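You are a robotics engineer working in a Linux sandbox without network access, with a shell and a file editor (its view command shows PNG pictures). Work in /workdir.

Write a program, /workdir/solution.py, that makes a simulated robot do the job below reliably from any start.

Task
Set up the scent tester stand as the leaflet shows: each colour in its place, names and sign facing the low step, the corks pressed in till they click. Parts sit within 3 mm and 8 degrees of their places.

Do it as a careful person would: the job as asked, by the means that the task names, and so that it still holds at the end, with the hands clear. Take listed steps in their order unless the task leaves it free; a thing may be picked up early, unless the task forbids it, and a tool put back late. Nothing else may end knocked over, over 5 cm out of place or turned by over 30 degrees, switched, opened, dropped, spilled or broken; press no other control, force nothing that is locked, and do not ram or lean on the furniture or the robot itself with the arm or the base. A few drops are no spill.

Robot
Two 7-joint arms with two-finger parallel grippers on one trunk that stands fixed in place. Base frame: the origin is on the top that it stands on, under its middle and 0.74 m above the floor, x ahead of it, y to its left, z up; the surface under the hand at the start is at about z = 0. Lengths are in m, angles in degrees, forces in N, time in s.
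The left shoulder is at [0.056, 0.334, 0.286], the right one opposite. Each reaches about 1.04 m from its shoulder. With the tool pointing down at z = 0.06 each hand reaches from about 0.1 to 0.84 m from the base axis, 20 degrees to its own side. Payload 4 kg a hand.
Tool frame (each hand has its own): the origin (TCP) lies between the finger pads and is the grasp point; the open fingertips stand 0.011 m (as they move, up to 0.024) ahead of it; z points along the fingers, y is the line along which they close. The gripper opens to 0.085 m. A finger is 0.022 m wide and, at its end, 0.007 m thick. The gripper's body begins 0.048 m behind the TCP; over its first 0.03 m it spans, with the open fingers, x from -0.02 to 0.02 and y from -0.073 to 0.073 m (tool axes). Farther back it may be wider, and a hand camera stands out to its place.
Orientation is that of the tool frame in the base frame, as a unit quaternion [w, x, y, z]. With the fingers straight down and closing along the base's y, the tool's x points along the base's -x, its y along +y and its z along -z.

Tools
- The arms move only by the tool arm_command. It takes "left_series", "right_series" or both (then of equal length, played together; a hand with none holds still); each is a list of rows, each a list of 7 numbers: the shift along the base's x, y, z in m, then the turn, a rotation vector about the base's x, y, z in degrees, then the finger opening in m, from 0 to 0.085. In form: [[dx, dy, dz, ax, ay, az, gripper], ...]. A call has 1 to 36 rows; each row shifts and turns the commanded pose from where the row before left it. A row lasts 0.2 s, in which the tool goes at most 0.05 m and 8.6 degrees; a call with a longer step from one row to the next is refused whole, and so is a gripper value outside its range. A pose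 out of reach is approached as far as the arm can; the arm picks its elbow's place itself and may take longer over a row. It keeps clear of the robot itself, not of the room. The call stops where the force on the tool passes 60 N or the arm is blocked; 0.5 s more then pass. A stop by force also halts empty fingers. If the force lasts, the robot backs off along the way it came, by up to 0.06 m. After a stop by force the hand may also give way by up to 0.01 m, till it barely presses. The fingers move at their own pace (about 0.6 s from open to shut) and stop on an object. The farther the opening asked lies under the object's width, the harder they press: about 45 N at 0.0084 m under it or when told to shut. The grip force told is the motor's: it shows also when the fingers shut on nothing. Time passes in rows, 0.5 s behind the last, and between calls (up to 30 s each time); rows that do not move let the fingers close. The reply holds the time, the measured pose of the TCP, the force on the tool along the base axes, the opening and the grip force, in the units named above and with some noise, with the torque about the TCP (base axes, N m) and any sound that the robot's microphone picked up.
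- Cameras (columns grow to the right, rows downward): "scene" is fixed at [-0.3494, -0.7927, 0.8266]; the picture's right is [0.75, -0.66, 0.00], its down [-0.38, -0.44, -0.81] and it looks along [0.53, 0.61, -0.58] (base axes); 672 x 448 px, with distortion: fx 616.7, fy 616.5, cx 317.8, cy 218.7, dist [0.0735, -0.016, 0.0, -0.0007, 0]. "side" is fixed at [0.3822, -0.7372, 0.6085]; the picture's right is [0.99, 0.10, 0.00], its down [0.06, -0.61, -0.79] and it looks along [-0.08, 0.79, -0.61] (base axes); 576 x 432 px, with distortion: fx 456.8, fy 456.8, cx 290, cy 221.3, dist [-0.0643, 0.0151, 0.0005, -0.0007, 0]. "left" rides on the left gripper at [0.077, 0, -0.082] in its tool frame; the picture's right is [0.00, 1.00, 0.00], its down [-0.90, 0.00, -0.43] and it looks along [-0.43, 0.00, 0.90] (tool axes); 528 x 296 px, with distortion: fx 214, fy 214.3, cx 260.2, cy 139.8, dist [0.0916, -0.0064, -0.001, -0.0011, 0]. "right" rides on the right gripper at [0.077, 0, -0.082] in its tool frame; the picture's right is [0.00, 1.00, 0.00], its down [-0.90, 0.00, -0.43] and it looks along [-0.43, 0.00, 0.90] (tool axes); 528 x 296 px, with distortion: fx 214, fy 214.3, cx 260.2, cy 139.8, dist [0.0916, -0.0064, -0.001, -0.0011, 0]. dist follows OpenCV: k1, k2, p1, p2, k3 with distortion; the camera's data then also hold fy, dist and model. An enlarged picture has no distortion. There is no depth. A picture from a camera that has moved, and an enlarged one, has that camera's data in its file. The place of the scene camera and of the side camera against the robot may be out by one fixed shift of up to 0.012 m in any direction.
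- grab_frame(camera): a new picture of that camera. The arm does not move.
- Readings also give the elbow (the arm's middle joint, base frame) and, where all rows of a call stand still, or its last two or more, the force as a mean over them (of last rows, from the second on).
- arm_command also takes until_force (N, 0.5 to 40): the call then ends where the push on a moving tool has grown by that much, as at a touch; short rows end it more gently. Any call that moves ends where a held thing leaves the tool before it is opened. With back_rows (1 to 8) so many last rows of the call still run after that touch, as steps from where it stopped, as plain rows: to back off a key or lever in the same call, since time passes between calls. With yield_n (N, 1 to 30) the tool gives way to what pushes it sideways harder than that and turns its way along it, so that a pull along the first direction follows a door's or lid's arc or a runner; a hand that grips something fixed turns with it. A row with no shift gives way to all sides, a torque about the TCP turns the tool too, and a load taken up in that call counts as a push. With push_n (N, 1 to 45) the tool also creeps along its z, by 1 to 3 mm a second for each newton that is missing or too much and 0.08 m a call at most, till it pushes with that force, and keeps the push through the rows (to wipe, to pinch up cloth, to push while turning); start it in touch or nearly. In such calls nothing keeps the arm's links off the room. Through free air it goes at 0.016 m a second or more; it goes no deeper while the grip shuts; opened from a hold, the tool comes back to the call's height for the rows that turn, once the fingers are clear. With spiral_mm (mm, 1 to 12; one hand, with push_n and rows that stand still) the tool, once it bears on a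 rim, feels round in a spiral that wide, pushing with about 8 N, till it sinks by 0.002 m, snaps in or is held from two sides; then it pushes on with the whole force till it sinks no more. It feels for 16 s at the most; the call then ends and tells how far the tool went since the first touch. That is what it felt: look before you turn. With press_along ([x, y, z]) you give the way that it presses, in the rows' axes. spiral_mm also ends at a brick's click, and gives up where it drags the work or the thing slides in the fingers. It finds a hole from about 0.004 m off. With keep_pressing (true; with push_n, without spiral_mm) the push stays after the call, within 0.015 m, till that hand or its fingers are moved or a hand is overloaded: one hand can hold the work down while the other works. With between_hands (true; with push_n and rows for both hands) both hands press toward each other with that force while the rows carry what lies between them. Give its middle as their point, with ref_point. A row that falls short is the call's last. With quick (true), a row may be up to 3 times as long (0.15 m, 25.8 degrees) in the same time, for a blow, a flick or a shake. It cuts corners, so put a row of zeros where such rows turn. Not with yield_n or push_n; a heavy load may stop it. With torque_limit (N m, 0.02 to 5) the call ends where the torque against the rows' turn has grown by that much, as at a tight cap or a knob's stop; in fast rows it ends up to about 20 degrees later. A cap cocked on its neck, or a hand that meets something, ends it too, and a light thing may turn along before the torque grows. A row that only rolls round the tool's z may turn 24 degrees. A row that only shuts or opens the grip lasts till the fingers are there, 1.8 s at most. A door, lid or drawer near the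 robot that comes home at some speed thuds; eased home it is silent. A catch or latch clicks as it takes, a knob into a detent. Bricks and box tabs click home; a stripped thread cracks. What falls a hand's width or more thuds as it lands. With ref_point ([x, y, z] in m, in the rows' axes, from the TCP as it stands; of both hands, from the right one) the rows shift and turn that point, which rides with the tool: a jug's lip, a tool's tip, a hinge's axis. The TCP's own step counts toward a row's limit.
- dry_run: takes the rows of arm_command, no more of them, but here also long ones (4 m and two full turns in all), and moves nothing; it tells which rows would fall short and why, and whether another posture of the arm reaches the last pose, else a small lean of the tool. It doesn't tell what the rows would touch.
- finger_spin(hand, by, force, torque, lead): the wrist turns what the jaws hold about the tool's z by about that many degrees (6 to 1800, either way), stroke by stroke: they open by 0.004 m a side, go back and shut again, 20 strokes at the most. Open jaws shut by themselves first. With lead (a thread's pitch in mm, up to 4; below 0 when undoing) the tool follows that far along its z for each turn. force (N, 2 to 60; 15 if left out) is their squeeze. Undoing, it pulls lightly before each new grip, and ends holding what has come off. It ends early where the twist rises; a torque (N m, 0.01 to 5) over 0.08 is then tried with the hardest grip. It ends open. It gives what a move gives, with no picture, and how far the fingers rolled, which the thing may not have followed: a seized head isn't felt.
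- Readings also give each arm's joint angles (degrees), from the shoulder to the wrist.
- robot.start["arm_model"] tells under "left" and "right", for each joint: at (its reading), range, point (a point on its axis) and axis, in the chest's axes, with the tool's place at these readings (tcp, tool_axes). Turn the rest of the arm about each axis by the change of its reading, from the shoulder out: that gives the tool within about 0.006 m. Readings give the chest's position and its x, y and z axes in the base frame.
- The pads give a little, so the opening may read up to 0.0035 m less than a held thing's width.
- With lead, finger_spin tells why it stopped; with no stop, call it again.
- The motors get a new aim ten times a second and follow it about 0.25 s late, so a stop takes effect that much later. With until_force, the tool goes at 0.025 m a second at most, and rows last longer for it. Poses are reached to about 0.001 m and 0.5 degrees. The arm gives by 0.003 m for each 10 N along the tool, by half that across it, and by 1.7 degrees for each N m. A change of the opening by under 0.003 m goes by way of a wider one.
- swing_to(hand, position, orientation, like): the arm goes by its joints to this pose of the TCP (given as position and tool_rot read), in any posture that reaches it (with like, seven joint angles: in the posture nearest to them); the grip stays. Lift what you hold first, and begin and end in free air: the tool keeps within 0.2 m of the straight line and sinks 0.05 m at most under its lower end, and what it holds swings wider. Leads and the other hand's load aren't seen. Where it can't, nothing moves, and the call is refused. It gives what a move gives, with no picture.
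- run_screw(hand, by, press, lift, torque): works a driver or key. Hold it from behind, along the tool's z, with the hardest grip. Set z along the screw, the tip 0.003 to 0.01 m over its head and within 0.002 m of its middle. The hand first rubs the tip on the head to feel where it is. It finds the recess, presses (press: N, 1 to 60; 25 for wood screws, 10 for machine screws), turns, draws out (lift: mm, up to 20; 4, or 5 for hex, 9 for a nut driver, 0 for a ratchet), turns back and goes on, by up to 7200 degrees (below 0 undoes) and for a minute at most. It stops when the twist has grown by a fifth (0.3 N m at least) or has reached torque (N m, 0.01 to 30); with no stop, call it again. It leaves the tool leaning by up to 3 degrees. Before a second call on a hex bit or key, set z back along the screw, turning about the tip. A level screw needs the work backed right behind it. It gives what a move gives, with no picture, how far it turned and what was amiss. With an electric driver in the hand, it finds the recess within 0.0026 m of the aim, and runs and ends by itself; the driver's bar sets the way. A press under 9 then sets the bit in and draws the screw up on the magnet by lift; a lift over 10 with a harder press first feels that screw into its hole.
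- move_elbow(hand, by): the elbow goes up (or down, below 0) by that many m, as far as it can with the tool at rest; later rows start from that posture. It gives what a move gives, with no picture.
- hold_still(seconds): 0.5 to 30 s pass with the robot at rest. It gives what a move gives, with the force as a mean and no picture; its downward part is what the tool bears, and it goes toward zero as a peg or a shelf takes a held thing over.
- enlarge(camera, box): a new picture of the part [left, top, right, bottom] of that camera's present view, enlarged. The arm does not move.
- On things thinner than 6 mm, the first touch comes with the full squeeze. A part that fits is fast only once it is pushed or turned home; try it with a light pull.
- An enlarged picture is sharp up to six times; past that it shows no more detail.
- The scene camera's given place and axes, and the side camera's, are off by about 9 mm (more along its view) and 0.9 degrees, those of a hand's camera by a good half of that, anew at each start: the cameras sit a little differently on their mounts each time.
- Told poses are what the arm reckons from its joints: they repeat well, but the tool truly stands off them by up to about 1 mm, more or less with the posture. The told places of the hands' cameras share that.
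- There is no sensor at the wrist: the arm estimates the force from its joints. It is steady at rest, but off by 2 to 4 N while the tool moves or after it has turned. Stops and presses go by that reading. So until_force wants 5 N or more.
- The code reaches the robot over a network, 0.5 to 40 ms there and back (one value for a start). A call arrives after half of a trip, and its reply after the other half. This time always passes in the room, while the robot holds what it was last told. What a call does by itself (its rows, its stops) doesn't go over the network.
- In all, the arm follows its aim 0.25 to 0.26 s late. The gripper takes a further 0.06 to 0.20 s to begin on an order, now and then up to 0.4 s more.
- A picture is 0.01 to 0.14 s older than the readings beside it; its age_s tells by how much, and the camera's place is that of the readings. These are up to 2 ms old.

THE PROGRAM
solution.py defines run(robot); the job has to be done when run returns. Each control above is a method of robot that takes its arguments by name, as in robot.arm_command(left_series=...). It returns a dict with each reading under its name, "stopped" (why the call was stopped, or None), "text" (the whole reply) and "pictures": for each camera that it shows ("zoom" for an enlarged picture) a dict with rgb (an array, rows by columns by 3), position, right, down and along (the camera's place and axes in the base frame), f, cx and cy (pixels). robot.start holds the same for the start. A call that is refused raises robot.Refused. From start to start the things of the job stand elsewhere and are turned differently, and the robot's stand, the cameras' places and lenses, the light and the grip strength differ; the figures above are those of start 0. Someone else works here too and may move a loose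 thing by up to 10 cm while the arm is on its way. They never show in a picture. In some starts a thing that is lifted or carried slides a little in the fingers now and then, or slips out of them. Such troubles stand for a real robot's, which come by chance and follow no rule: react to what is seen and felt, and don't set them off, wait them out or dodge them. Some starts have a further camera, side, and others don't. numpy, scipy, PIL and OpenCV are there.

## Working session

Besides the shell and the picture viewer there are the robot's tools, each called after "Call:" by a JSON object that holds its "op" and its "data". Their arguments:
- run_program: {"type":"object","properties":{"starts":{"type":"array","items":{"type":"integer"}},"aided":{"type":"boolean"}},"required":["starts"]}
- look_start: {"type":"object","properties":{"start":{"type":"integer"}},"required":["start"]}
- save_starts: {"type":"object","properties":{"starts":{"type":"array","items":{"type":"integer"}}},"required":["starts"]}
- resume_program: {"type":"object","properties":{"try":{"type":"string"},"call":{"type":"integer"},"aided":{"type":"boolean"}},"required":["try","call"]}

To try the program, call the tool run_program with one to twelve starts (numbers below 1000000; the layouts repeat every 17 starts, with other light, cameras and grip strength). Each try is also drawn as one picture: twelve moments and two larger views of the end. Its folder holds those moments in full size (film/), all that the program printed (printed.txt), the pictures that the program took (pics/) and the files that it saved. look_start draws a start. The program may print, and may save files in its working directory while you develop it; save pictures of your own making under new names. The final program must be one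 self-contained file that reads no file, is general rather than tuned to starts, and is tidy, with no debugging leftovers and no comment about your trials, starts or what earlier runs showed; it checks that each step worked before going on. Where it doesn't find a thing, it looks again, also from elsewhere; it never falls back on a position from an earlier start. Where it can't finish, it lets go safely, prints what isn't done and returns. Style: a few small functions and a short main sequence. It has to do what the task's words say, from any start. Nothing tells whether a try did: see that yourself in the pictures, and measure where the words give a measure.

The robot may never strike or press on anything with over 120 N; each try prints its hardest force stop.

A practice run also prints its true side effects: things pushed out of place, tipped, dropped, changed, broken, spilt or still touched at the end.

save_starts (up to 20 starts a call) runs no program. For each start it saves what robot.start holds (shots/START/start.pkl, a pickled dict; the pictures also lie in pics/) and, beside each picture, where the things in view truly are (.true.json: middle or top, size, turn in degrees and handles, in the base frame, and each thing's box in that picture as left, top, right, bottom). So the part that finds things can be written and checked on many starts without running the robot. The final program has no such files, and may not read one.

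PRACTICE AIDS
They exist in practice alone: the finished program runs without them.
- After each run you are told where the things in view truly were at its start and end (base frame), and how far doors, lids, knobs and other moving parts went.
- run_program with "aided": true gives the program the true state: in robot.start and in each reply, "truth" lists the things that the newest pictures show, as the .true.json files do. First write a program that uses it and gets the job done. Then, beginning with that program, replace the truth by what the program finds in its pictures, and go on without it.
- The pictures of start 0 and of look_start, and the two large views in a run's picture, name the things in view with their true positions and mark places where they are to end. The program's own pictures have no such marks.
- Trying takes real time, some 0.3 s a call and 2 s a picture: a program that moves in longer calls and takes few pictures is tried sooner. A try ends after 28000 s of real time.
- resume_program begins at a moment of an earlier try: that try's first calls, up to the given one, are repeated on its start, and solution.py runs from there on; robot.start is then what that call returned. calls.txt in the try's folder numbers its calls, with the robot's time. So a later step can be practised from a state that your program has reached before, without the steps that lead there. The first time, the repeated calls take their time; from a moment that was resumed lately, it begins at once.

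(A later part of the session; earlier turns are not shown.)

```bash
cd /workdir; cat src/b_vision.py src/c_arm.py
```

```text
# ---------------------------------------------------------------- pictures

CAMERA = shift(0.077, 0, -0.082) @ turn(y=-25.5) @ turn(z=90)
CELL = 0.002
GRID = np.stack(np.meshgrid(np.arange(-0.16, 0.80, CELL), np.arange(-0.672, 0.672, CELL), indexing='ij'), axis=-1)
RANDOM = np.random.default_rng(0)
Sighting = namedtuple('Sighting', 'score pose share mean')


def on_plane(z):
    return np.dstack([GRID, np.full(GRID.shape[:2], z)])


def edge_field(across, along, scale):
    """Edge normals as doubled angles in complex form, of nearly unit length at a clear edge."""
    doubled = np.square((across + 1j * along) * scale).sum(axis=2)
    return (doubled / (np.abs(doubled) + 1)).astype(np.complex64)


def likeness(rgb, colour):
    """How like the named colour each pixel is: 1 within its ranges, and less the farther outside."""
    hue, saturation, value = np.moveaxis(cv2.cvtColor(rgb.astype(np.float32), cv2.COLOR_RGB2HSV), -1, 0)
    ranges = np.array(COLOURS[colour], np.float32)
    off = np.dstack([hue, saturation * value / (value + 0.25), value])[:, :, None] - ranges.mean(axis=2)
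    off[..., 0] = wrap(off[..., 0])
    outside = np.maximum(np.abs(off) - np.ptp(ranges, axis=2) / 2, 0) / (6, 0.06, 0.12)
    return 1 / (1 + np.square(outside).sum(axis=3).min(axis=2))


class View:
    """A picture from a hand's camera. `mount` is how the camera sits against its drawing."""

    def __init__(self, picture, tool, mount, white=None):
        self.data, self.tool, self.rgb = picture, tool, picture['rgb'].astype(np.float32)
        self.depth, self.maps = np.full(self.rgb.shape[:2], 9, np.float32), {}
        self.remount(mount)
        self.white = self.table_colour() if white is None else white

    def remount(self, mount):
        self.pose = self.tool @ CAMERA @ nudge(mount)
        return self

    def local(self, points):
        return (points - self.pose[:3, 3]) @ self.pose[:3, :3]

    def pixels(self, local):
        x, y = np.moveaxis(local[..., :2] / np.maximum(local[..., 2:], 1e-3), -1, 0)
        if 'dist' in self.data:
            k1, k2, p1, p2, k3 = self.data['dist']
            r = np.minimum(x * x + y * y, 3)
            g = 1 + r * (k1 + r * (k2 + r * k3))
            x, y = x * g + 2 * p1 * x * y + p2 * (r + 2 * x * x), y * g + p1 * (r + 2 * y * y) + 2 * p2 * x * y
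        u, v = self.data['f'] * x + self.data['cx'], self.data.get('fy', self.data['f']) * y + self.data['cy']
        return np.clip(np.stack([u, v], axis=-1), -1e4, 1e4)

    def project(self, points):
        return self.pixels(self.local(points))

    def sample(self, pixels):
        return cv2.remap(self.rgb, pixels.astype(np.float32), None, cv2.INTER_CUBIC, borderMode=cv2.BORDER_REPLICATE)

    def cells(self, local):
        """Where points in the camera's frame lie in the picture's arrays, and whether they are in sight."""
        u, v = np.moveaxis(np.rint(self.pixels(local)).astype(int), -1, 0)
        cells = v.clip(2, len(self.depth) - 3), u.clip(2, self.depth.shape[1] - 3)
        return cells, (cells[0] == v) & (cells[1] == u) & (local[..., 2] < self.depth[cells])

    def shows(self, points):
        return self.cells(self.local(points))[1]

    def hide(self, solids, depth=None):
        """Marks what lies behind these convex solids, each a set of points, as out of sight."""
        for points in map(self.local, solids):
            if points[:, 2].min() > 0:
                mask = np.zeros(self.depth.shape, np.uint8)
                cv2.fillConvexPoly(mask, cv2.convexHull(self.pixels(points).round().astype(np.int32)), 1)
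                mask = cv2.dilate(mask, np.ones((3, 3))) > 0
                self.depth[mask] = np.minimum(self.depth[mask], points[:, 2].mean() if depth is None else depth)
        return self

    def table_colour(self):
        return np.median(self.sample(self.project(on_plane(0)[80:350:4, 60:-60:4]))[
            self.shows(on_plane(0)[80:350:4, 60:-60:4])], axis=0)

    def edge_map(self, blur):
        if blur not in self.maps:
            image = cv2.GaussianBlur(self.rgb, (0, 0), blur)
            self.maps[blur] = edge_field(cv2.Scharr(image, -1, 1, 0), cv2.Scharr(image, -1, 0, 1), np.hypot(blur, 1) / 120)
        return self.maps[blur]

    def colour_map(self, colour):
        if colour not in self.maps:
            self.maps[colour] = likeness(cv2.GaussianBlur(self.rgb, (0, 0), 0.8) / self.white, colour)
        return self.maps[colour]


# ---------------------------------------------------------------- matching models to pictures


def match(view, model, poses, blur, colour=None):
    """For each pose, how much the picture, blurred by that length, speaks for the model being there."""
    poses = (inv(view.pose) @ poses).astype(np.float32)
    turns, middles = poses[:, :3, :3], poses[:, :3, 3]
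    which, rows = np.nonzero(visible(model, -np.einsum('nji,nj->ni', turns, middles)))
    out, along, inward = (np.einsum('nij,nj->ni', turns[which], model[:, k].astype(np.float32)[rows]) for k in (0, 1, 4))
    points = middles[which] + out
    cells, seen = view.cells(points)
    normals = np.cross(points, along)
    normals = np.square(normals[:, 0] + 1j * normals[:, 1])
    sigma = np.clip(round(2 * blur * view.data['f'] / np.median(norm(middles, axis=1))) / 2, 0.5, 12)
    scores = (view.edge_map(sigma)[cells] * normals.conj()).real / (np.abs(normals) + 1e-12)
    if colour:
        inside = view.colour_map(colour)[view.cells(points + inward)[0]]
        scores = (scores + 0.2) * (0.3 + 0.7 * inside) - 0.2
    return np.bincount(which, seen * (scores - 0.15), len(poses))


def ranked(views, model, poses, blur, colour=None):
    """The poses and their scores, the best first."""
    scores = np.concatenate([sum(match(view, model, some, blur, colour) for view in views)
                             for some in np.array_split(poses, 1 + len(poses) // 3000)])
    order = np.argsort(-scores)
    return poses[order], scores[order]


def search(views, model, poses, spread, colour=None, blur=0.0008, count=1200):
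    """Tries poses ever more closely round the best ones; returns the best of all. The spread, in
    mm and degrees along and about the model's axes, is 0 for what is known."""
    for k in range(4):
        steps = RANDOM.uniform(-1, 1, (count, 6)) * spread / 2.2 ** k
        poses = np.vstack([poses, poses[RANDOM.integers(len(poses), size=count)] @ nudge(steps)])
        poses = ranked(views, model, poses, blur / 1.4 ** k, colour)[0][:count // 30]
    return poses[0]


def find_edges(view, model, reach):
    """For each edge point: the strongest edge within reach (pixels), its normal and a weight."""
    pixels = view.project(model[:, 0])
    along = view.project(model[:, 0] + 1e-4 * model[:, 1]) - pixels
    along /= norm(along, axis=1, keepdims=True) + 1e-12
    normal = along[:, ::-1] * (-1, 1)
    steps = np.arange(-reach - 1.5, reach + 1.6, 0.5)
    probes = pixels[:, None] + steps[:, None] * normal[:, None]
    profile = sum(view.sample(probes + k * along[:, None]) for k in (-1, 0, 1)) / 3
    slope = (profile[:, 4:] - profile[:, :-4] + profile[:, 3:-1] - profile[:, 1:-3]) / 3
    strength = norm(slope, axis=2) * (model[:, 5, :1] * slope.sum(axis=2) >= 0)
    before, at, after, steps = strength[:, :-2], strength[:, 1:-1], strength[:, 2:], steps[3:-3]
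    peaks = at * (at >= before) * (at >= after) * (1 - 0.5 * (steps / reach) ** 2)
    k = np.arange(len(model)), peaks.argmax(axis=1)
    offset = steps[k[1]] + 0.25 * (before - after)[k] / np.minimum((before - 2 * at + after)[k], -1e-6)
    seen = view.shows(model[:, 0])
    found = seen & (peaks[k] > 4)
    return pixels + (found * offset)[:, None] * normal, normal, found * np.sqrt(np.minimum(at[k] / 25, 1)), seen


def fit(scene, spread, reaches):
    """Adjusts numbers (from 0, each expected within its spread) till scene(numbers), a list of
    (view, model), lies on the pictured edges. Returns them and the share of edges that do."""
    x = np.zeros(len(spread))
    for reach in reaches:
        targets = [find_edges(view, model, reach) for view, model in scene(x * spread)]
        weight, seen = (np.concatenate([t[k] for t in targets]) for k in (2, 3))

        def misses(x):
            return np.concatenate([((view.project(model[:, 0]) - t[0]) * t[1]).sum(axis=1)
                                   for (view, model), t in zip(scene(x * spread), targets)])

        x = least_squares(lambda x: np.append(weight * misses(x), 0.3 * x), x,
                          loss='cauchy', f_scale=max(reach / 5, 0.3), max_nfev=8).x
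    return x * spread, np.sum((weight > 0) & (np.abs(misses(x)) < 1)) / max(seen.sum(), 30)


def fit_pose(views, model, pose, spread, reaches=(4, 2, 2)):
    """Settles a pose that is nearly right; returns it and the share of edges that agree."""
    free = np.flatnonzero(spread)
    models = [model[visible(model, (inv(pose) @ view.pose)[:3, 3])] for view in views]

    def moved(x):
        return pose @ nudge(x @ np.eye(6)[free])

    x, share = fit(lambda x: [(view, placed(moved(x), own)) for view, own in zip(views, models)],
                   np.take(spread, free), reaches)
    return moved(x), share


def fit_part(views, part, pose, spread, frame=None, sunk_in=()):
    """Finds a part near a pose; returns a Sighting. The spread holds in the frame, or in the base's axes."""
    frame = shift(*pose[:3, 3]) if frame is None else frame
    own, model = inv(frame) @ pose, FINE[part.kind]
    model = placed(own, model[distances(apply(pose, model[:, 0]), sunk_in) > -0.001])
    frame = search(views, model, frame[None], spread, part.colour)
    frame, share = fit_pose(views, model, frame, np.minimum(spread, 0.5))
    score = ranked(views, model, frame[None], 0.0004, part.colour)[1][0]
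    count = sum(view.shows(apply(frame, model[visible(model, (inv(frame) @ view.pose)[:3, 3]), 0])).sum() for view in views)
    return Sighting(score, frame @ own, share, score / max(count, 30))


def fit_fixture(views, fixture, parts, pose):
    """Finds the block or the rack near a pose, by its edges and those of the parts on it. Returns
    its pose and the share of edges that agree."""
    own = [Part(part.kind, part.colour, inv(fixture.pose) @ part.pose) for part in parts]
    model = np.vstack([fixture.edges[distances(fixture.edges[:, 0], [part.solid for part in own]) > 0.003]]
                      + [placed(part.pose, COARSE[part.kind]) for part in own])
    model = model[distances(model[:, 0], fixture.own_solids + [part.solid for part in own]) > -0.0008]
    return fit_pose(views, model, search(views, model, pose[None], (6, 6, 0, 0, 0, 1.5), count=500), (1, 1, 0, 0, 0, 1))


# ---------------------------------------------------------------- searching the table


class Mosaic:
    """Views laid over each other on level planes, the nearest camera counting most."""

    def __init__(self, views):
        self.views, self.planes = views, {}

    def plane(self, z):
        """The edges and the colours at height z."""
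        if z not in self.planes:
            points, field, colours, total = on_plane(z), 0, 0, 1e-6
            for view in self.views:
                image = view.sample(view.project(points))
                weight = view.shows(points) / np.square(points - view.pose[:3, 3]).sum(axis=2) ** 2
                field = field + weight * edge_field(cv2.Scharr(image, -1, 0, 1), cv2.Scharr(image, -1, 1, 0), 1 / 175)
                colours = colours + weight[..., None] * image / view.white
                total = total + weight
            self.planes[z] = (field / total).astype(np.complex64), (colours / total[..., None]).astype(np.float32)
        return self.planes[z]

    def likeness(self, model, colour):
        """How like the named colour the points of a level model are."""
        cells = ((model[:, 0, :2] - GRID[0, 0]) / CELL).round().astype(int).clip(0, np.array(GRID.shape[:2]) - 1)
        return likeness(self.plane(round(model[0, 0, 2], 3))[1][tuple(cells.T)][None], colour).mean()

    def matches(self, model, yaws):
        """Yields, for each yaw, how well the model's level edges match at each cell."""
        heights = model[:, 0, 2].round(3)
        spectra = {z: fft.fft2(self.plane(z)[0]) for z in np.unique(heights)}
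        for yaw in yaws:
            turned, total = placed(turn(z=yaw), model), 0
            for z, spectrum in spectra.items():
                rows, kernel = turned[heights == z], np.zeros_like(spectrum)
                np.add.at(kernel, tuple((rows[:, 0, :2] / CELL).round().astype(int).T),
                          -(rows[:, 1, 0] + 1j * rows[:, 1, 1]) ** 2)
                total = total + spectrum * fft.fft2(kernel).conj()
            yield fft.ifft2(total).real / len(model)

    def search(self, model, yaws=range(0, 360, 3)):
        """The pose on the table at which the model matches best."""
        _, cell, yaw = max((scores.max(), scores.argmax(), yaw) for yaw, scores in zip(yaws, self.matches(model, yaws)))
        return shift(*GRID.reshape(-1, 2)[cell]) @ turn(z=yaw)

    def dots(self):
        """How well the ring of twelve holes in the shaker's top matches at each cell."""
        x, y = np.mgrid[-8:9, -8:9] * CELL
        band = np.exp(-((np.hypot(x, y) - 0.014) / 0.0015) ** 2)
        band, wave = band / band.sum(), 12 * np.arctan2(y, x)
        grey = self.plane(SHAPES['shaker'].height)[1].mean(axis=2)
        fine = grey - cv2.GaussianBlur(grey, (0, 0), 2)
        power = sum(cv2.filter2D(fine, -1, band * part(wave)) ** 2 for part in (np.cos, np.sin))
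        return np.sqrt(2 * power / (cv2.filter2D(fine ** 2, -1, band) + 1e-4))

    def tops(self, kind):
        """Where the top of a round part of this kind may be, as (score, x, y), the clearest first."""
        model = np.vstack([ring(radius, SHAPES[kind].height) for radius, z, _ in RINGS[kind] if z > 0])
        scores = next(self.matches(model, [0])) + (self.dots() if kind == 'shaker' else 0)
        cells = np.argwhere((scores == ndimage.maximum_filter(scores, 15)) & (scores > 0.6))
        return sorted(((scores[i, j], *GRID[i, j]) for i, j in cells), reverse=True)

# ---------------------------------------------------------------- the arms

UPPER_ARM, FOREARM, WRIST = 0.4208, 0.3144, 0.3095
SIDES = {'left': 1, 'right': -1}
JOINT_LOW = np.array([-175, -126, -175, 2, -175, -117, -175])
JOINT_HIGH = np.array([175, 126, 175, 145, 175, 117, 175])
PARKED = np.array([0, -15, 0, 60, 0, 85, 0])
DOWN = turn(x=180)
# The table with the air just over it, which a travelling hand keeps out of.
TABLE = standing(shift(z=-0.1), 3, 3, 0.13)
# The arms' feet and the post between them, each with some room round it.
ROBOT_SOLIDS = [standing(shift(0.06, 0.33 * side), 0.116, 0.116, 0.36, True) for side in SIDES.values()] + [
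    standing(shift(), 0.116, 0.116, 0.09, True), standing(shift(-0.018, 0, 0.07), 0.21, 0.07, 0.05),
    standing(shift(z=0.1) @ turn(y=-15), 0.064, 0.064, 0.8, True)]


def fingertip(opening):
    """How far the fingertips stand ahead of the TCP."""
    return np.sqrt(0.057 ** 2 - (opening / 2 - 0.006) ** 2) - 0.0328


def finger_solids(opening):
    inner, tip, solids = opening / 2, fingertip(opening), []
    for side in (1, -1):
        def level(half_x, near, far, z):
            return corners((-half_x, half_x), (side * near, side * far), (z,))
        joint = level(0.019, inner, inner + 0.031, tip - 0.047)
        solids += [np.vstack([level(0.011, inner, inner + 0.007, tip), level(0.011, inner, inner + 0.007, tip - 0.006)]),
                   np.vstack([level(0.011, inner, inner + 0.013, tip - 0.006), level(0.011, inner, inner + 0.013, tip - 0.047)]),
                   np.vstack([joint, level(0.019, 0.005, 0.062 + 0.18 * opening, -0.062 - 0.3 * opening)])]
    return solids


def skin(solids, spacing):
    """Points spread over solids, each given as two rectangles of four corners."""
    blends = np.array([np.kron([1 - a, a], [1 - b, b]) for a in (0, 0.5, 1) for b in (0, 0.5, 1)])
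    return np.vstack([blends @ level for solid in solids
                      for level in np.linspace(solid[:4], solid[4:], 2 + int(norm(solid[0] - solid[4]) / spacing))])


HAND_BODY = np.vstack(
    [skin([corners((-0.055, 0.055), (-0.02, 0.02), (-0.079, -0.117)), corners((0.055, 0.1), (-0.02, 0.02), (-0.078, -0.115)),
           corners((0.04, 0.083), (-0.047, 0.047), (-0.133, -0.175))], 0.008)]
    + [ring(0.04 if z > -0.13 else 0.048 if z > -0.25 else 0.06, z, count=12)[:, 0]
       for z in np.arange(-0.085, -0.38, -0.03)])


@functools.cache
def hand_points(opening):
    return np.vstack([skin(finger_solids(opening), 0.004), HAND_BODY])


def euler_zyz(pose, near):
    """Angles about z, y and z that give the pose's turn, the first within 90 of `near`."""
    first, second = heading(pose[:, 2]), np.degrees(np.arccos(np.clip(pose[2, 2], -1, 1)))
    if abs(wrap(first - near)) > 90:
        first, second = wrap(first + 180), -second
    return [first, second, heading((turn(y=-second) @ turn(z=-first) @ pose)[:, 0])]


def upright(x, y, z, yaw):
    return shift(x, y, z) @ turn(z=yaw) @ DOWN


class Arm:
    """One arm with its gripper and camera. `aim` is the pose that it was last sent to."""

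    def __init__(self, robot, name, heard):
        self.robot, self.name, self.side, self.heard = robot, name, SIDES[name], heard
        self.shoulder = shift(0.06, 0.33 * self.side, 0.2858)
        self.ready = upright(0.35, 0.3 * self.side, 0.34, 0)
        self.signs = np.array([-self.side, 1, self.side, 1, self.side, 1, self.side])
        self.mount, self.white, self.picture = np.zeros(6), None, None
        self.opening, self.reading = 0.085, robot.start
        self.aim = self.pose

    def call(self, control, **arguments):
        """Works a control of the robot; returns why it was stopped, or None."""
        try:
            self.reading = getattr(self.robot, control)(**arguments)
        except self.robot.Refused as refusal:
            raise Trouble(f'{control} was refused: {refusal}') from refusal
        self.heard += re.findall(r'snap|pop', str(self.reading.get('heard')))
        if self.opening == 0 and self.read('width') < 0.002:
            raise Trouble('the fingers are empty')
        return self.reading['stopped']

    def read(self, what):
        return np.array(self.reading[f'{self.name}_{what}'])

    @property
    def pose(self):
        pose = shift(*self.read('position'))
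        pose[:3, :3] = Rotation.from_quat(self.read('tool_rot'), scalar_first=True).as_matrix()
        return pose

    def pose_at(self, joints):
        q = joints * self.signs
        return (self.shoulder @ turn(z=q[0]) @ turn(y=q[1]) @ turn(z=q[2]) @ shift(z=UPPER_ARM) @ turn(y=q[3])
                @ shift(z=FOREARM) @ turn(z=q[4]) @ turn(y=q[5]) @ turn(z=q[6] + 180) @ shift(z=WRIST))

    def joints_at(self, pose):
        """Elbow-up joint angles for the pose, or None if one would be at its limit."""
        wrist = apply(pose, (0, 0, -WRIST)) - self.shoulder[:3, 3]
        far = norm(wrist)
        if not 0.2 < far < UPPER_ARM + FOREARM - 0.008:
            return None
        bend, rise, slope = np.degrees(np.arccos([
            (far ** 2 - UPPER_ARM ** 2 - FOREARM ** 2) / (2 * UPPER_ARM * FOREARM),
            (far ** 2 + UPPER_ARM ** 2 - FOREARM ** 2) / (2 * UPPER_ARM * far), wrist[2] / far]))
        hand = (turn(z=heading(wrist)) @ turn(y=slope - rise + bend)).T @ pose @ turn(z=180)
        joints = np.array([heading(wrist), slope - rise, 0, bend] + euler_zyz(hand, 0)) * self.signs
        return joints if np.all((joints > JOINT_LOW + 3) & (joints < JOINT_HIGH - 3)) else None

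    def routes(self, start, end):
        """Yields ways from one set of joint angles to another, the lowest and shortest first."""
        def lifted(joints, dz):
            return self.joints_at(raised(self.pose_at(joints), dz))

        for lifts in sorted(itertools.product((0, 0.04, 0.09, 0.16), repeat=2), key=sum):
            first, last = (lifted(q, dz) if dz else q for q, dz in zip((start, end), lifts))
            if first is None or last is None:
                continue
            middle, height = (first + last) / 2, max(self.pose_at(q)[2, 3] for q in (first, last))
            detours = [self.joints_at(upright(x, y * self.side, height + 0.02, 0)) for x, y in ((0.3, 0.1), (0.33, 0.3))]
            for between in [[], [lifted(middle, 0.05)]] + [[np.append(q[:6], middle[6])] for q in detours if q is not None]:
                if all(joints is not None for joints in between):
                    yield [start] + [first] * bool(lifts[0]) + between + [last] * bool(lifts[1]) + [end]

    def swing(self, joints):
        pose = self.pose_at(joints)
        quaternion = Rotation.from_matrix(pose[:3, :3]).as_quat(scalar_first=True)
        stopped = self.call('swing_to', hand=self.name, position=pose[:3, 3].tolist(),
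                            orientation=quaternion.tolist(), like=joints.tolist())
        self.aim = self.pose if stopped else pose
        if stopped:
            raise Trouble(stopped)

    def play(self, rows, **options):
        return self.call('arm_command', **{f'{self.name}_series': [[*row, self.opening] for row in rows]}, **options)

    def move(self, pose, step=0.015, **options):
        """Goes straight toward the pose; returns why it was stopped, or None."""
        way = pose[:3, 3] - self.aim[:3, 3]
        twist = Rotation.from_matrix(pose[:3, :3] @ self.aim[:3, :3].T).as_rotvec(degrees=True)
        count = int(np.clip(np.ceil(max(norm(way) / step, norm(twist) / 5)), 1, 36))
        stopped = self.play([(np.append(way, twist) / count).tolist()] * count, **options)
        short = (pose[:3, 3] - self.pose[:3, 3]) @ way / (way @ way + 1e-12) if stopped else 0
        self.aim = shift(*-short * way) @ pose
        return stopped

    def go(self, pose, **options):
        """Goes straight to the pose, through what should be free air."""
        for _ in range(2):
            stopped = self.move(pose, **options)
            if gap(pose, self.pose) < 0.0025:
                return
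            if stopped:
                raise Trouble(stopped)
            self.aim = self.pose
        raise Trouble('the arm fell short')

    def grip(self, opening):
        self.opening = min(float(opening), 0.085)
        self.play([[0] * 6])

    def look(self, points=None):
        """A picture with the arm at rest: the whole one, or enlarged round the points."""
        self.call('hold_still', seconds=0.5)
        if points is None:
            picture = self.picture = self.robot.grab_frame(camera=self.name)['pictures'][self.name]
        else:
            pixels = View(self.picture, self.pose, self.mount, self.white).project(points)
            size = np.array(self.picture['rgb'].shape[1::-1])
            low, high = np.clip([pixels.min(axis=0) - 8, pixels.max(axis=0) + 8], 0, size)
            half = size / 2 * np.clip(((high - low) / size).max(), 1 / 4, 0.95)
            middle = np.clip((low + high) / 2, half, size - half)
            box = np.round([*(middle - half), *(middle + half)]).astype(int).tolist()
            picture = self.robot.enlarge(camera=self.name, box=box)['pictures']['zoom']
        fingers = [apply(self.pose, solid) for solid in finger_solids(float(self.read('width')))]
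        return View(picture, self.pose, self.mount, self.white).hide(fingers, depth=0)
```

```bash
cd /workdir; cat src/d_bench.py
```

```text
# ---------------------------------------------------------------- grips and ways

HOVER, PAD, MOST_TILT = 0.06, 0.011, 58
# How far from the top the fingers reach down a part: as a rule, and where there is little room.
GRIP_DEPTHS = {'plaque': (0.018, 0.012), 'sign': (0.035, 0.022), 'jar': (0.022, 0.014), 'cork': (0.0105, 0.007),
               'shaker': (0.026, 0.016)}
LEANS = (0, 12, 22, 35, 45, 55, 70, 90, 110, 125, 135, 145, 160, 180)
Grip = namedtuple('Grip', 'cost pose width opening')
Plan = namedtuple('Plan', 'cost arm grip pick goal')


def grip_on(kind, axes, lean, depth, cost):
    """A grip that closes along the y of these axes, and comes from their z, leaning about y."""
    across, width, height = np.abs(axes[:3, :3].T @ SHAPES[kind][:3])
    sin, cos = np.sin(np.radians(lean)), np.cos(np.radians(lean))
    aside = np.sign(lean % 180 and lean) * min(PAD * abs(sin), across / 2 - PAD * abs(cos) - 0.001)
    level = (height / 2 - min(depth, height - 0.001) + PAD * abs(sin)) * (1 if abs(lean) <= 90 else -1)
    pose = axes @ shift(aside, 0, level) @ DOWN @ turn(y=lean) @ shift(z=-fingertip(width))
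    return Grip(cost, pose, width, width + (0.007 if width < 0.01 else 0.011))


def grips(kind):
    """Yields the grips on a part, the usual ones first."""
    usual, shallow = GRIP_DEPTHS[kind]
    for lean in (sign * lean for lean in LEANS for sign in (1, -1)[:1 + bool(lean % 180)]):
        depths = [(usual, 0), (shallow, 2)] if abs(lean) < 30 else [(0.037, 0), (usual, 2 + abs(lean) // 30)]
        for (depth, cost), yaw in itertools.product(depths, (0,) if SHAPES[kind].round else (0, 180)):
            yield grip_on(kind, turn(z=yaw), lean, depth, cost)
    if SHAPES[kind].round:
        yield from (grip_on(kind, turn(x=x), 0, depth, 6) for x in (90, -90) for depth in (0.027, 0.016))
    elif kind == 'plaque':
        for axes, lean, yaw in itertools.product((turn(), turn(y=90)), (45, 35, 135, 145, 90), (90, -90)):
            yield from (grip_on(kind, axes @ turn(z=yaw), sign * lean, depth, cost)
                        for sign in (1, -1) for depth, cost in ((0.028, 6), (0.0205, 8)))


def tilt(tool):
    return angle(tool[:, 2], -UP)


def hover(tool, height=HOVER):
    """The pose from which the hand looks at a part, and comes down on it."""
    return tool @ shift(z=height / tool[2, 2])


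def clearance(poses, body, solids):
    return min(distances(apply(pose, body), solids).min() for pose in poses)


def steps_along(route, step):
    """Joint angles along a route, no farther apart than the step."""
    return [joints for a, b in itertools.pairwise(route)
            for joints in np.linspace(a, b, 2 + int(np.abs((b - a) / step).max()))[1:]]


def crowding(poses, hand, solids):
    """The cost of the hand having little room at these poses."""
    room = clearance(poses, hand, solids)
    return 1000 * max(0, 0.006 - room) + 5000 * max(0, -room) if room > -0.004 else np.inf


def tool_pose(arm, kind, pose, grip, solids, bound=np.inf):
    """The cost and the pose of the tool that holds a part at this pose, upright and with room round
    it if it can be. The pose is None where the cost would pass the bound."""
    hand, best, roll = hand_points(grip.opening), (bound, None), arm.read('joint angles')[6]
    for spin in range(0, 360, 15) if SHAPES[kind].round else (0,):
        tool = pose @ turn(z=spin) @ grip.pose
        cost = tilt(tool) / 6
        if tilt(tool) > MOST_TILT or cost >= best[0] or apply(tool, hand)[:, 2].min() < -0.0005:
            continue
        ends = hover(tool), raised(tool, HOVER)
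        joints = [arm.joints_at(end) for end in (tool, *ends)]
        if any(q is None for q in joints):
            continue
        cost += abs(joints[0][6] - roll) / 200 + max(0, abs(joints[0][6]) - 150) / 20
        if cost < best[0] and cost + crowding([tool], hand, solids) < best[0]:
            cost += crowding(np.vstack([np.linspace(tool, end, 4) for end in ends]), hand, solids)
            best = (cost, tool) if cost < best[0] else best
    return best


class Bench:
    """What is known of the table and all on it, and the ways of the arms over it."""

    def __init__(self, robot):
        self.heard, self.parts = [], []
        self.arms = [Arm(robot, name, self.heard) for name in SIDES]
        self.block, self.rack = Fixture(BLOCK_EDGES, BLOCK_SOLIDS), Fixture(RACK_EDGES, RACK_SOLIDS)
        self.leaflet = Fixture(LEAFLET_EDGES, LEAFLET_SOLIDS)
        self.arm = self.held = self.grip = None

    @property
    def clicked(self):
        return self.heard[-1:] == ['snap']

    def known(self, but=None):
        return [part for part in self.parts if not part.lost and part not in (but, self.held)]

    def solids(self, but=None):
        return (ROBOT_SOLIDS + self.block.solids + self.rack.solids + self.leaflet.solids
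                + [part.solid for part in self.known(but)])

    def parts_on(self, fixture):
        return [part for part in self.known() if fixture.bears(part.pose)]

    def place(self, fixture, pose):
        """Notes a new pose of the block or the rack, and of all that stands on it. Returns the change."""
        change = pose @ inv(fixture.pose)
        for part in self.parts_on(fixture):
            part.pose = change @ part.pose
        fixture.pose, fixture.lost = pose, False
        return change

    def look(self, points=None, at=None):
        """A view from the working hand, with what the other parts hide marked."""
        solids = [part.solid for part in self.known(but=at)]
        if self.held not in (None, at):
            solids.append(Solid(self.arm.pose @ inv(self.grip.pose), self.held.shape))
        return self.arm.look(points).hide(map(hull, solids))

    def body(self):
        """Points of the working hand and of what it holds, in the tool's frame."""
        if self.held is None:
            return hand_points(self.arm.opening)
        return np.vstack([hand_points(self.grip.width), hull(Solid(inv(self.grip.pose), self.held.shape))])

    def use(self, arm):
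        """Parks the working arm, high and out of the way, and brings this one."""
        if arm is not self.arm:
            if self.arm is not None:
                self.travel(self.arm.ready)
                self.arm.swing(PARKED)
            self.arm = arm
            if arm is not None:
                arm.swing(arm.joints_at(arm.ready))

    def travel(self, goal):
        """Swings the working arm to the pose, by the simplest way that keeps well clear of everything."""
        arm, body, solids = self.arm, self.body(), self.solids() + [TABLE]
        start, end = arm.read('joint angles'), arm.joints_at(goal)
        if end is None:
            raise Trouble('a pose is out of reach')

        def room(steps):
            return clearance(map(arm.pose_at, steps), body, solids)

        best, enough = (-1, None), min(0.025, room([start, end]) - 0.002)
        for route in arm.routes(start, end):
            this = room(steps_along(route, (3, 3, 5, 3, 5, 5, 10)))
            best = (this, route) if this > best[0] + 0.001 else best
            if best[0] >= enough:
                break
        note('  travel room', round(best[0], 4), round(enough, 4), len(best[1])) if best[0] < max(enough, 0.005) else 0
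        if best[0] < min(enough, 0.003):
            raise Trouble('there is no free way')
        for joints in steps_along(best[1], (60, 60, 360, 360, 360, 360, 360)):
            arm.swing(joints)

    def resting_places(self, part):
        """Free places, each with a cost, where a part can be set down to be gripped anew."""
        solids, (_, width, height, is_round) = self.solids(), part.shape
        spots = corners(np.arange(0.14, 0.48, 0.04), np.arange(-0.36, 0.45, 0.04), (0.02,))
        room = distances(spots, solids, most=0.09) - norm(spots - part.pose[:3, 3], axis=1) / 12
        spots = spots[np.argsort(-room)[:12:3], :2]
        if is_round:
            erect = [shift(x, y, height / 2) for x, y in spots]
        else:
            slots = [self.block.pose @ resting(part.kind, 0, SIGN_Y, HIGH - HOLE)] + [
                self.rack.pose @ slot for slot in (RACK_SLOTS if part.kind == 'plaque' else [RACK_SIGN])]
            others = [other.solid for other in self.known()]
            erect = [slot @ turn(z=yaw) for slot in slots for yaw in (0, 180)
                     if distances(apply(slot, FINE[part.kind][:, 0]), others).min() > 0.005]
        lying = [shift(x, y, width / 2) @ turn(z=yaw) @ turn(x=roll)
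                 for x, y in spots for yaw in range(0, 360, 90) for roll in (-90, 90)[:2 - is_round]]
        return [(20, pose) for pose in erect] + [(45, pose) for pose in lying if part.kind != 'sign']

    def carry(self, part, start, goal, bound=np.inf):
        """The plan, cheaper than the bound, that takes the part from one pose to another in one grip."""
        best, solids = Plan(bound, None, None, None, goal), self.solids(but=part)
        for grip, arm in itertools.product(grips(part.kind), self.arms):
            cost = grip.cost + 2 * (arm is not self.arm) + sum(
                3 + 5 * np.allclose(old.grip.pose, grip.pose) for old in part.failed if old.arm is arm)
            pick_cost, pick = tool_pose(arm, part.kind, start, grip, solids, best.cost - cost)
            if pick is not None:
                put_cost, put = tool_pose(arm, part.kind, goal, grip, solids, best.cost - cost - pick_cost)
                best = best if put is None else Plan(cost + pick_cost + put_cost, arm, grip, pick, goal)
        return best

    def plan(self, part, seat):
        """The arm and the grip that take the part to its seat, or to a resting place on the way there."""
        best = self.carry(part, part.pose, seat)
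        for extra, place in self.resting_places(part):
            if extra < best.cost and (first := self.carry(part, part.pose, place, best.cost - extra)).arm:
                cost = extra + first.cost + self.carry(part, place, seat, 80).cost
                best = first._replace(cost=cost) if cost < best.cost else best
        if best.arm is None:
            raise Trouble('no hand can get at it')
        note('  plan', best.arm.name, round(best.cost, 1), 'grip', six(best.grip.pose), 'w', round(best.grip.width, 3), 'tilt', round(tilt(best.pick)), 'goal', 'seat' if best.goal is seat else six(best.goal))
        return best
```

```bash
cd /workdir; cat src/e_find.py
```

```text
# ---------------------------------------------------------------- finding things

MIDDLE = shift(0.3, 0, 0.02)
FLIPS = [turn(), turn(x=180), turn(y=180), turn(z=180)]
FACES = np.array([turn(), turn(x=180), turn(x=90), turn(x=-90), turn(y=90), turn(y=-90)])
# Where a spot lies in the tool's frame for a wide and for a close look at it.
WIDE, CLOSE = shift(-0.07, 0, 0.225), shift(-0.08, 0, 0.11)
# A patch of each part that bears writing or holes: its pose, with z outward, and its half sizes.
PRINTS = {'plaque': (shift(0, -0.0025, 0.006) @ turn(x=90), 0.015, 0.005),
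          'sign': (shift(0, -0.0025, 0.018) @ turn(x=90), 0.03, 0.018), 'shaker': (shift(z=0.024), 0.012, 0.012)}
SURE, INKED = 0.3, 7


def around(pose, half):
    return pose[:3, 3] + corners((-half, half), (-half, half), (-0.02, 0.02))


def sweep(bench, x):
    """Views of the table from along the working arm's side of it."""
    views = []
    for y in (0.38, 0.22, 0.06, -0.1):
        bench.travel(upright(x, y * bench.arm.side, 0.32, -90 * bench.arm.side))
        views.append(bench.arm.look())
    return views


def calibrate(bench):
    """Finds how the working hand's camera sits, and the block's exact pose, from views of the block."""
    arm, block, views = bench.arm, bench.block.pose, []
    outward = heading(block[:3, 3] - arm.shoulder[:3, 3])
    for yaw, aside in ((-90, 0.05), (-90, -0.05), (0, 0), (90, 0)):
        pose = upright(*block[:2, 3], 0.19, outward + yaw * arm.side) @ shift(0.025, aside)
        if arm.joints_at(pose) is not None and clearance([pose], bench.body(), bench.solids()) > 0.01:
            bench.travel(pose)
            views.append(arm.look(apply(block, BLOCK_EDGES[:, 0])))
    if len(views) < 2:
        raise Trouble('the block was not found')

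    def moved(x):
        return block @ nudge([x[6], x[7], 0, 0, 0, x[8]])

    x, share = fit(lambda x: [(view.remount(x[:6]), placed(moved(x), BLOCK_EDGES)) for view in views],
                   np.array([4, 4, 6, 0.5, 0.5, 0.5, 10, 10, 3]), [20, 16, 12, 8, 6, 4, 3, 2, 2])
    note('calib', arm.name, len(views), x, round(share, 2), xyy(moved(x)))
    if share < 0.75:
        raise Trouble('the block was not found')
    arm.mount, bench.block.pose = x[:6], moved(x)


def find_leaflet(mosaic):
    pose = mosaic.search(LEAFLET_LINES, range(-110, -69, 2))
    return fit_pose(mosaic.views, LEAFLET_EDGES, pose, (20, 5, 0, 0, 0, 2), (16, 8, 4, 2, 2))[0]


def by_colour(mosaic, models):
    """Which of the models has which of the plan's colours."""
    scores = np.reshape([[mosaic.likeness(model, colour) for colour in PLAN] for model in models], (-1, len(PLAN)))
    note('  colours', {list(PLAN)[j]: round(float(scores[i, j]), 2) for i, j in zip(*linear_sum_assignment(-scores))})
    return {list(PLAN)[j]: i for i, j in zip(*linear_sum_assignment(-scores))}


def find_plates(mosaic, rack):
    """The poses of the sign and of the plaques in the rack, as lists by kind and colour."""
    slots = [rack @ slot for slot in RACK_SLOTS]
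    colours = by_colour(mosaic, [placed(slot, line((-0.02, 0, 0.009), (0.02, 0, 0.009), 0.002)) for slot in slots])
    return {('sign', None): [rack @ RACK_SIGN], **{('plaque', colour): [slots[k]] for colour, k in colours.items()}}


def find_round(mosaic, solids):
    """The poses of the round parts that stand on the table, as lists by kind and colour."""
    def tops(kind, colour=None, least=0.7):
        return [resting(kind, x, y, 0) for score, x, y in mosaic.tops(kind)
                if score > least and distances(np.array([[x, y, 0.01]]), solids)[0] > 0.01
                and (not colour or mosaic.likeness(ring(0.006, SHAPES[kind].height, x, y), colour) > 0.4)]

    jars = tops('jar', 'white')
    colours = by_colour(mosaic, [placed(jar, ring(0.016, 0.019)) for jar in jars])
    return {('cork', 'tan'): tops('cork', 'tan'), ('shaker', None): tops('shaker', least=0.9),
            **{('jar', colour): [jars[k]] for colour, k in colours.items()}}


def survey(bench, x):
    """Finds the block, the leaflet, the rack and the parts. Parts that do not show are noted as lost."""
    views = []
    for arm in bench.arms:
        bench.use(arm)
        new = sweep(bench, x)
        arm.white = np.median([view.white for view in new], axis=0)
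        if not views:
            mosaic = Mosaic(new)
            bench.block.pose, bench.leaflet.pose = mosaic.search(BLOCK_EDGES), find_leaflet(mosaic)
        calibrate(bench)
        views += [view.remount(arm.mount) for view in new]
    mosaic = Mosaic(views)
    bench.leaflet.pose = find_leaflet(mosaic)
    rack, share = fit_pose(views, FULL_RACK_EDGES, mosaic.search(FULL_RACK_EDGES), (3, 3, 0, 0, 0, 2))
    note('rack', xyy(rack), round(share, 2), 'leaflet', xyy(bench.leaflet.pose))
    if share < 0.5:
        raise Trouble('the rack was not found')
    bench.rack.pose = rack
    found = find_plates(mosaic, rack) | find_round(mosaic, bench.solids())
    for kind, colour in SEATS:
        key = kind, 'tan' if kind == 'cork' else colour
        bench.parts.append(Part(*key, found[key].pop(0)) if found.get(key) else Part(*key, MIDDLE, lost=True))
    note('stock', [(p.kind, p.colour, *(p.pose[:2, 3] * 1000).round().astype(int).tolist(), *['LOST'] * p.lost) for p in bench.parts if p.shape.round or p.lost])


def look_round(bench, spot, place, points=None):
    """Views of a spot from four sides, as far as the nearer hand can get there."""
    if bench.arm.side * spot[1, 3] < -0.1:
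        bench.use(bench.arms[int(spot[1, 3] < 0)])
    arm, views = bench.arm, []
    arm.grip(0.085)
    for yaw in (-135, -45, 45, 135):
        best = upright(*spot[:3, 3], heading((spot - arm.shoulder)[:3, 3]) + yaw) @ inv(place)
        for pose in (shift(*share * (arm.ready - best)[:3, 3]) @ best for share in np.linspace(0, 1, 16)):
            if arm.joints_at(pose) is not None and clearance([pose], bench.body(), bench.solids()) > 0.025:
                bench.travel(pose)
                views.append(bench.look(points))
                break
    return views


def refit(bench, spot):
    """Looks where the block or the rack under a spot is exactly. Returns how it has shifted."""
    fixture = next((fixture for fixture in (bench.block, bench.rack) if fixture.bears(spot)), None)
    if fixture is None:
        return np.eye(4)
    pose, share = fit_fixture([bench.look(around(spot, 0.07))], fixture, bench.parts_on(fixture), fixture.pose)
    note('  refit', 'block' if fixture is bench.block else 'rack', six(inv(fixture.pose) @ pose)[[0, 1, 5]], round(share, 2))
    fixture.lost = share < 0.5
    if fixture.lost:
        raise Trouble('the block or the rack is not where it was')
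    return bench.place(fixture, pose)


def find_fixture(bench, fixture):
    """Finds the block or the rack again."""
    views = look_round(bench, fixture.pose, WIDE)
    rough = Mosaic(views).search(fixture.edges, heading(fixture.pose[:, 0]) + np.arange(-60, 61, 3))
    pose, share = fit_fixture(views, fixture, bench.parts_on(fixture), rough)
    note('  found fixture', six(inv(fixture.pose) @ pose), round(share, 2))
    if share < 0.5:
        raise Trouble('the block or the rack was not found')
    bench.place(fixture, pose)


def confirm(bench, part, reach):
    """Looks whether the part is about where it should be, a round one within reach (mm), and notes its pose."""
    refit(bench, part.pose)
    frame, spread = None, (reach, reach, 0, 0, 0, 0) if part.shape.round else (1.5, 1.5, 0, 0, 0, 1)
    if not part.shape.round and angle(part.pose[:, 2], UP) < 15:
        frame, spread = part.pose @ shift(z=HOLE / 2 - part.shape.height / 2), (1, 0.5, 0, 7, 0, 1)
    view = bench.look(around(part.pose, part.shape.length / 2 + 0.012), at=part)
    seen = fit_part([view], part, part.pose, spread, frame, bench.solids(but=part))
    note('  confirm', six(inv(part.pose) @ seen.pose), round(seen.mean, 2), truth_of(part, seen.pose))
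    part.lost = seen.mean < SURE
    part.pose = part.pose if part.lost else seen.pose


def fallen_poses(bench, part, spot, spread, count):
    """Random poses in which a part may have come to rest round a spot, most of them on one of its faces."""
    poses = nudge(RANDOM.uniform(-180, 180, (count, 1)) * np.eye(6)[5]) @ FACES[RANDOM.integers(6, size=count)]
    poses[::4, :3, :3] = Rotation.random(len(poses[::4]), RANDOM).as_matrix()
    poses[:, :3, 3] = RANDOM.normal(spot[:3, 3], spread, (count, 3))
    on_table = -(poses[:, 2, :3] @ hull(Solid(np.eye(4), part.shape)).T).min(axis=1)
    aloft = distances(poses[:, :3, 3] * (1, 1, 0), bench.block.solids + bench.rack.solids) < part.shape.length / 5
    poses[:, 2, 3] = np.where(aloft, np.abs(poses[:, 2, 3]) % 0.1, on_table)
    return poses[distances(poses[:, :3, 3], bench.solids()) > 0]


def levelled(pose):
    """The pose turned by the least that puts its steepest axis upright."""
    axis = pose[:3, np.abs(pose[2, :3]).argmax()]
    level = pose.copy()
    level[:3, :3] = Rotation.align_vectors(UP, axis * np.sign(axis[2]))[0].as_matrix() @ pose[:3, :3]
    return level


def lowest(part, pose):
    return hull(Solid(pose, part.shape))[:, 2].min()


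def fit_at_rest(views, part, rough):
    """Fits a part near a rough pose: once level, and once askew, which counts for a little less."""
    askew = fit_part(views, part, rough, (1, 1, 1, 3, 3, 3), rough)
    pose = levelled(askew.pose @ turn(z=heading(askew.pose[2]) * part.shape.round))
    aloft = lowest(part, pose) > 0.004
    level = fit_part(views, part, pose if aloft else raised(pose, -lowest(part, pose)), (1, 1, aloft, 0, 0, 2))
    return level, askew._replace(score=0.9 * askew.score)


def seek(bench, views, part, spot, spread, count):
    """Sightings of a part that may lie in any way round a spot, the likeliest first."""
    model, sightings = COARSE[part.kind], []
    poses = ranked(views, model, fallen_poses(bench, part, spot, spread, count), 0.003, part.colour)[0][:600]
    while len(poses) and len(sightings) < 16:
        alike = (norm(poses[:, :3, 3] - poses[0, :3, 3], axis=1) < 0.015) & (np.abs(poses[:, :3, 2] @ poses[0, :3, 2]) > 0.8)
        rough = search(views, model, poses[alike][:40], (5, 5, 5, 15, 15, 15), part.colour, blur=0.002)
        for flip in FLIPS[:1 + part.shape.round]:
            sightings += fit_at_rest(views, part, rough @ flip)
        poses = poses[~alike]
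    return sorted((seen for seen in sightings if lowest(part, seen.pose) > -0.003
                   and distances(seen.pose[None, :3, 3], bench.solids())[0] > 0), key=lambda seen: -seen.score)


def ink(views, kind, pose):
    """How strong the strokes are where the part's print should be; None if no view shows that."""
    patch, half_x, half_y = PRINTS[kind]
    x, y = np.meshgrid(np.arange(-half_x, half_x, 0.0008), np.linspace(-half_y, half_y, 12))
    points, found = apply(pose @ patch, np.dstack([x, y, 0 * x])), []
    for view in views:
        seen = view.shows(points + 0.01 * (pose @ patch)[:3, 2])[:, 1:]
        if angle((view.pose - pose)[:, 3] / gap(view.pose, pose), (pose @ patch)[:, 2]) < 72 and seen.mean() > 0.5:
            found.append(norm(np.diff(view.sample(view.project(points)), axis=1), axis=2)[seen].mean())
    return max(found, default=None)


def read(views, part, pose):
    """The pose turned over as the part's print tells, or else as near as can be to how it was last."""
    poses = sorted((pose @ flip for flip in FLIPS), key=lambda other: -np.sum(other[:3, :3] * part.pose[:3, :3]))
    inks = [ink(views, part.kind, other) for other in poses]
    note('  inks', [value and round(float(value), 1) for value in inks])
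    best = np.argmax([INKED if value is None else value for value in inks])
    part.unread = inks[best] is None
    return poses[best]


def examine(bench, part, spot):
    """Looks closely from all sides whether the part is at this spot, and how it lies there."""
    part.lost = True
    views = look_round(bench, spot, CLOSE, around(spot, part.shape.length / 2 + 0.02))
    sightings = seek(bench, views, part, spot, 0.004, 20000)
    for seen in sightings[:1]: note('  close', six(seen.pose), round(seen.score), round(seen.mean, 2), 'next', [(round(s.score), round(angle(s.pose[:, 2], seen.pose[:, 2]))) for s in sightings[1:6]])
    if not sightings or sightings[0].mean < SURE:
        return
    pose = read(views, part, sightings[0].pose) if part.kind in PRINTS else sightings[0].pose
    for other in bench.known():
        other.lost = not other.done and distances(apply(pose, FINE[part.kind][:, 0]), [other.solid]).min() < -0.003
    part.pose, part.lost = pose @ turn(z=(heading(pose[2]) + 90) * part.shape.round), False
    note('  settled', six(part.pose), 'unread' * part.unread, truth_of(part, part.pose))


def locate(bench, part):
    """Searches for a lost part: round where it was last, then all over the table."""
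    for x, y in [part.pose[:2, 3], *itertools.product((0.15, 0.45), (-0.35, 0, 0.35)), (0.62, -0.35)]:
        spot = shift(x, y, 0.02)
        for rough in seek(bench, look_round(bench, spot, WIDE), part, spot, 0.09, 300000)[:1]:
            note('  rough', six(rough.pose), round(rough.score), round(rough.mean, 2), truth_of(part, rough.pose))
            if rough.mean > SURE / 2:
                examine(bench, part, rough.pose)
        if not part.lost:
            return
    raise Trouble('a part was not found')
```

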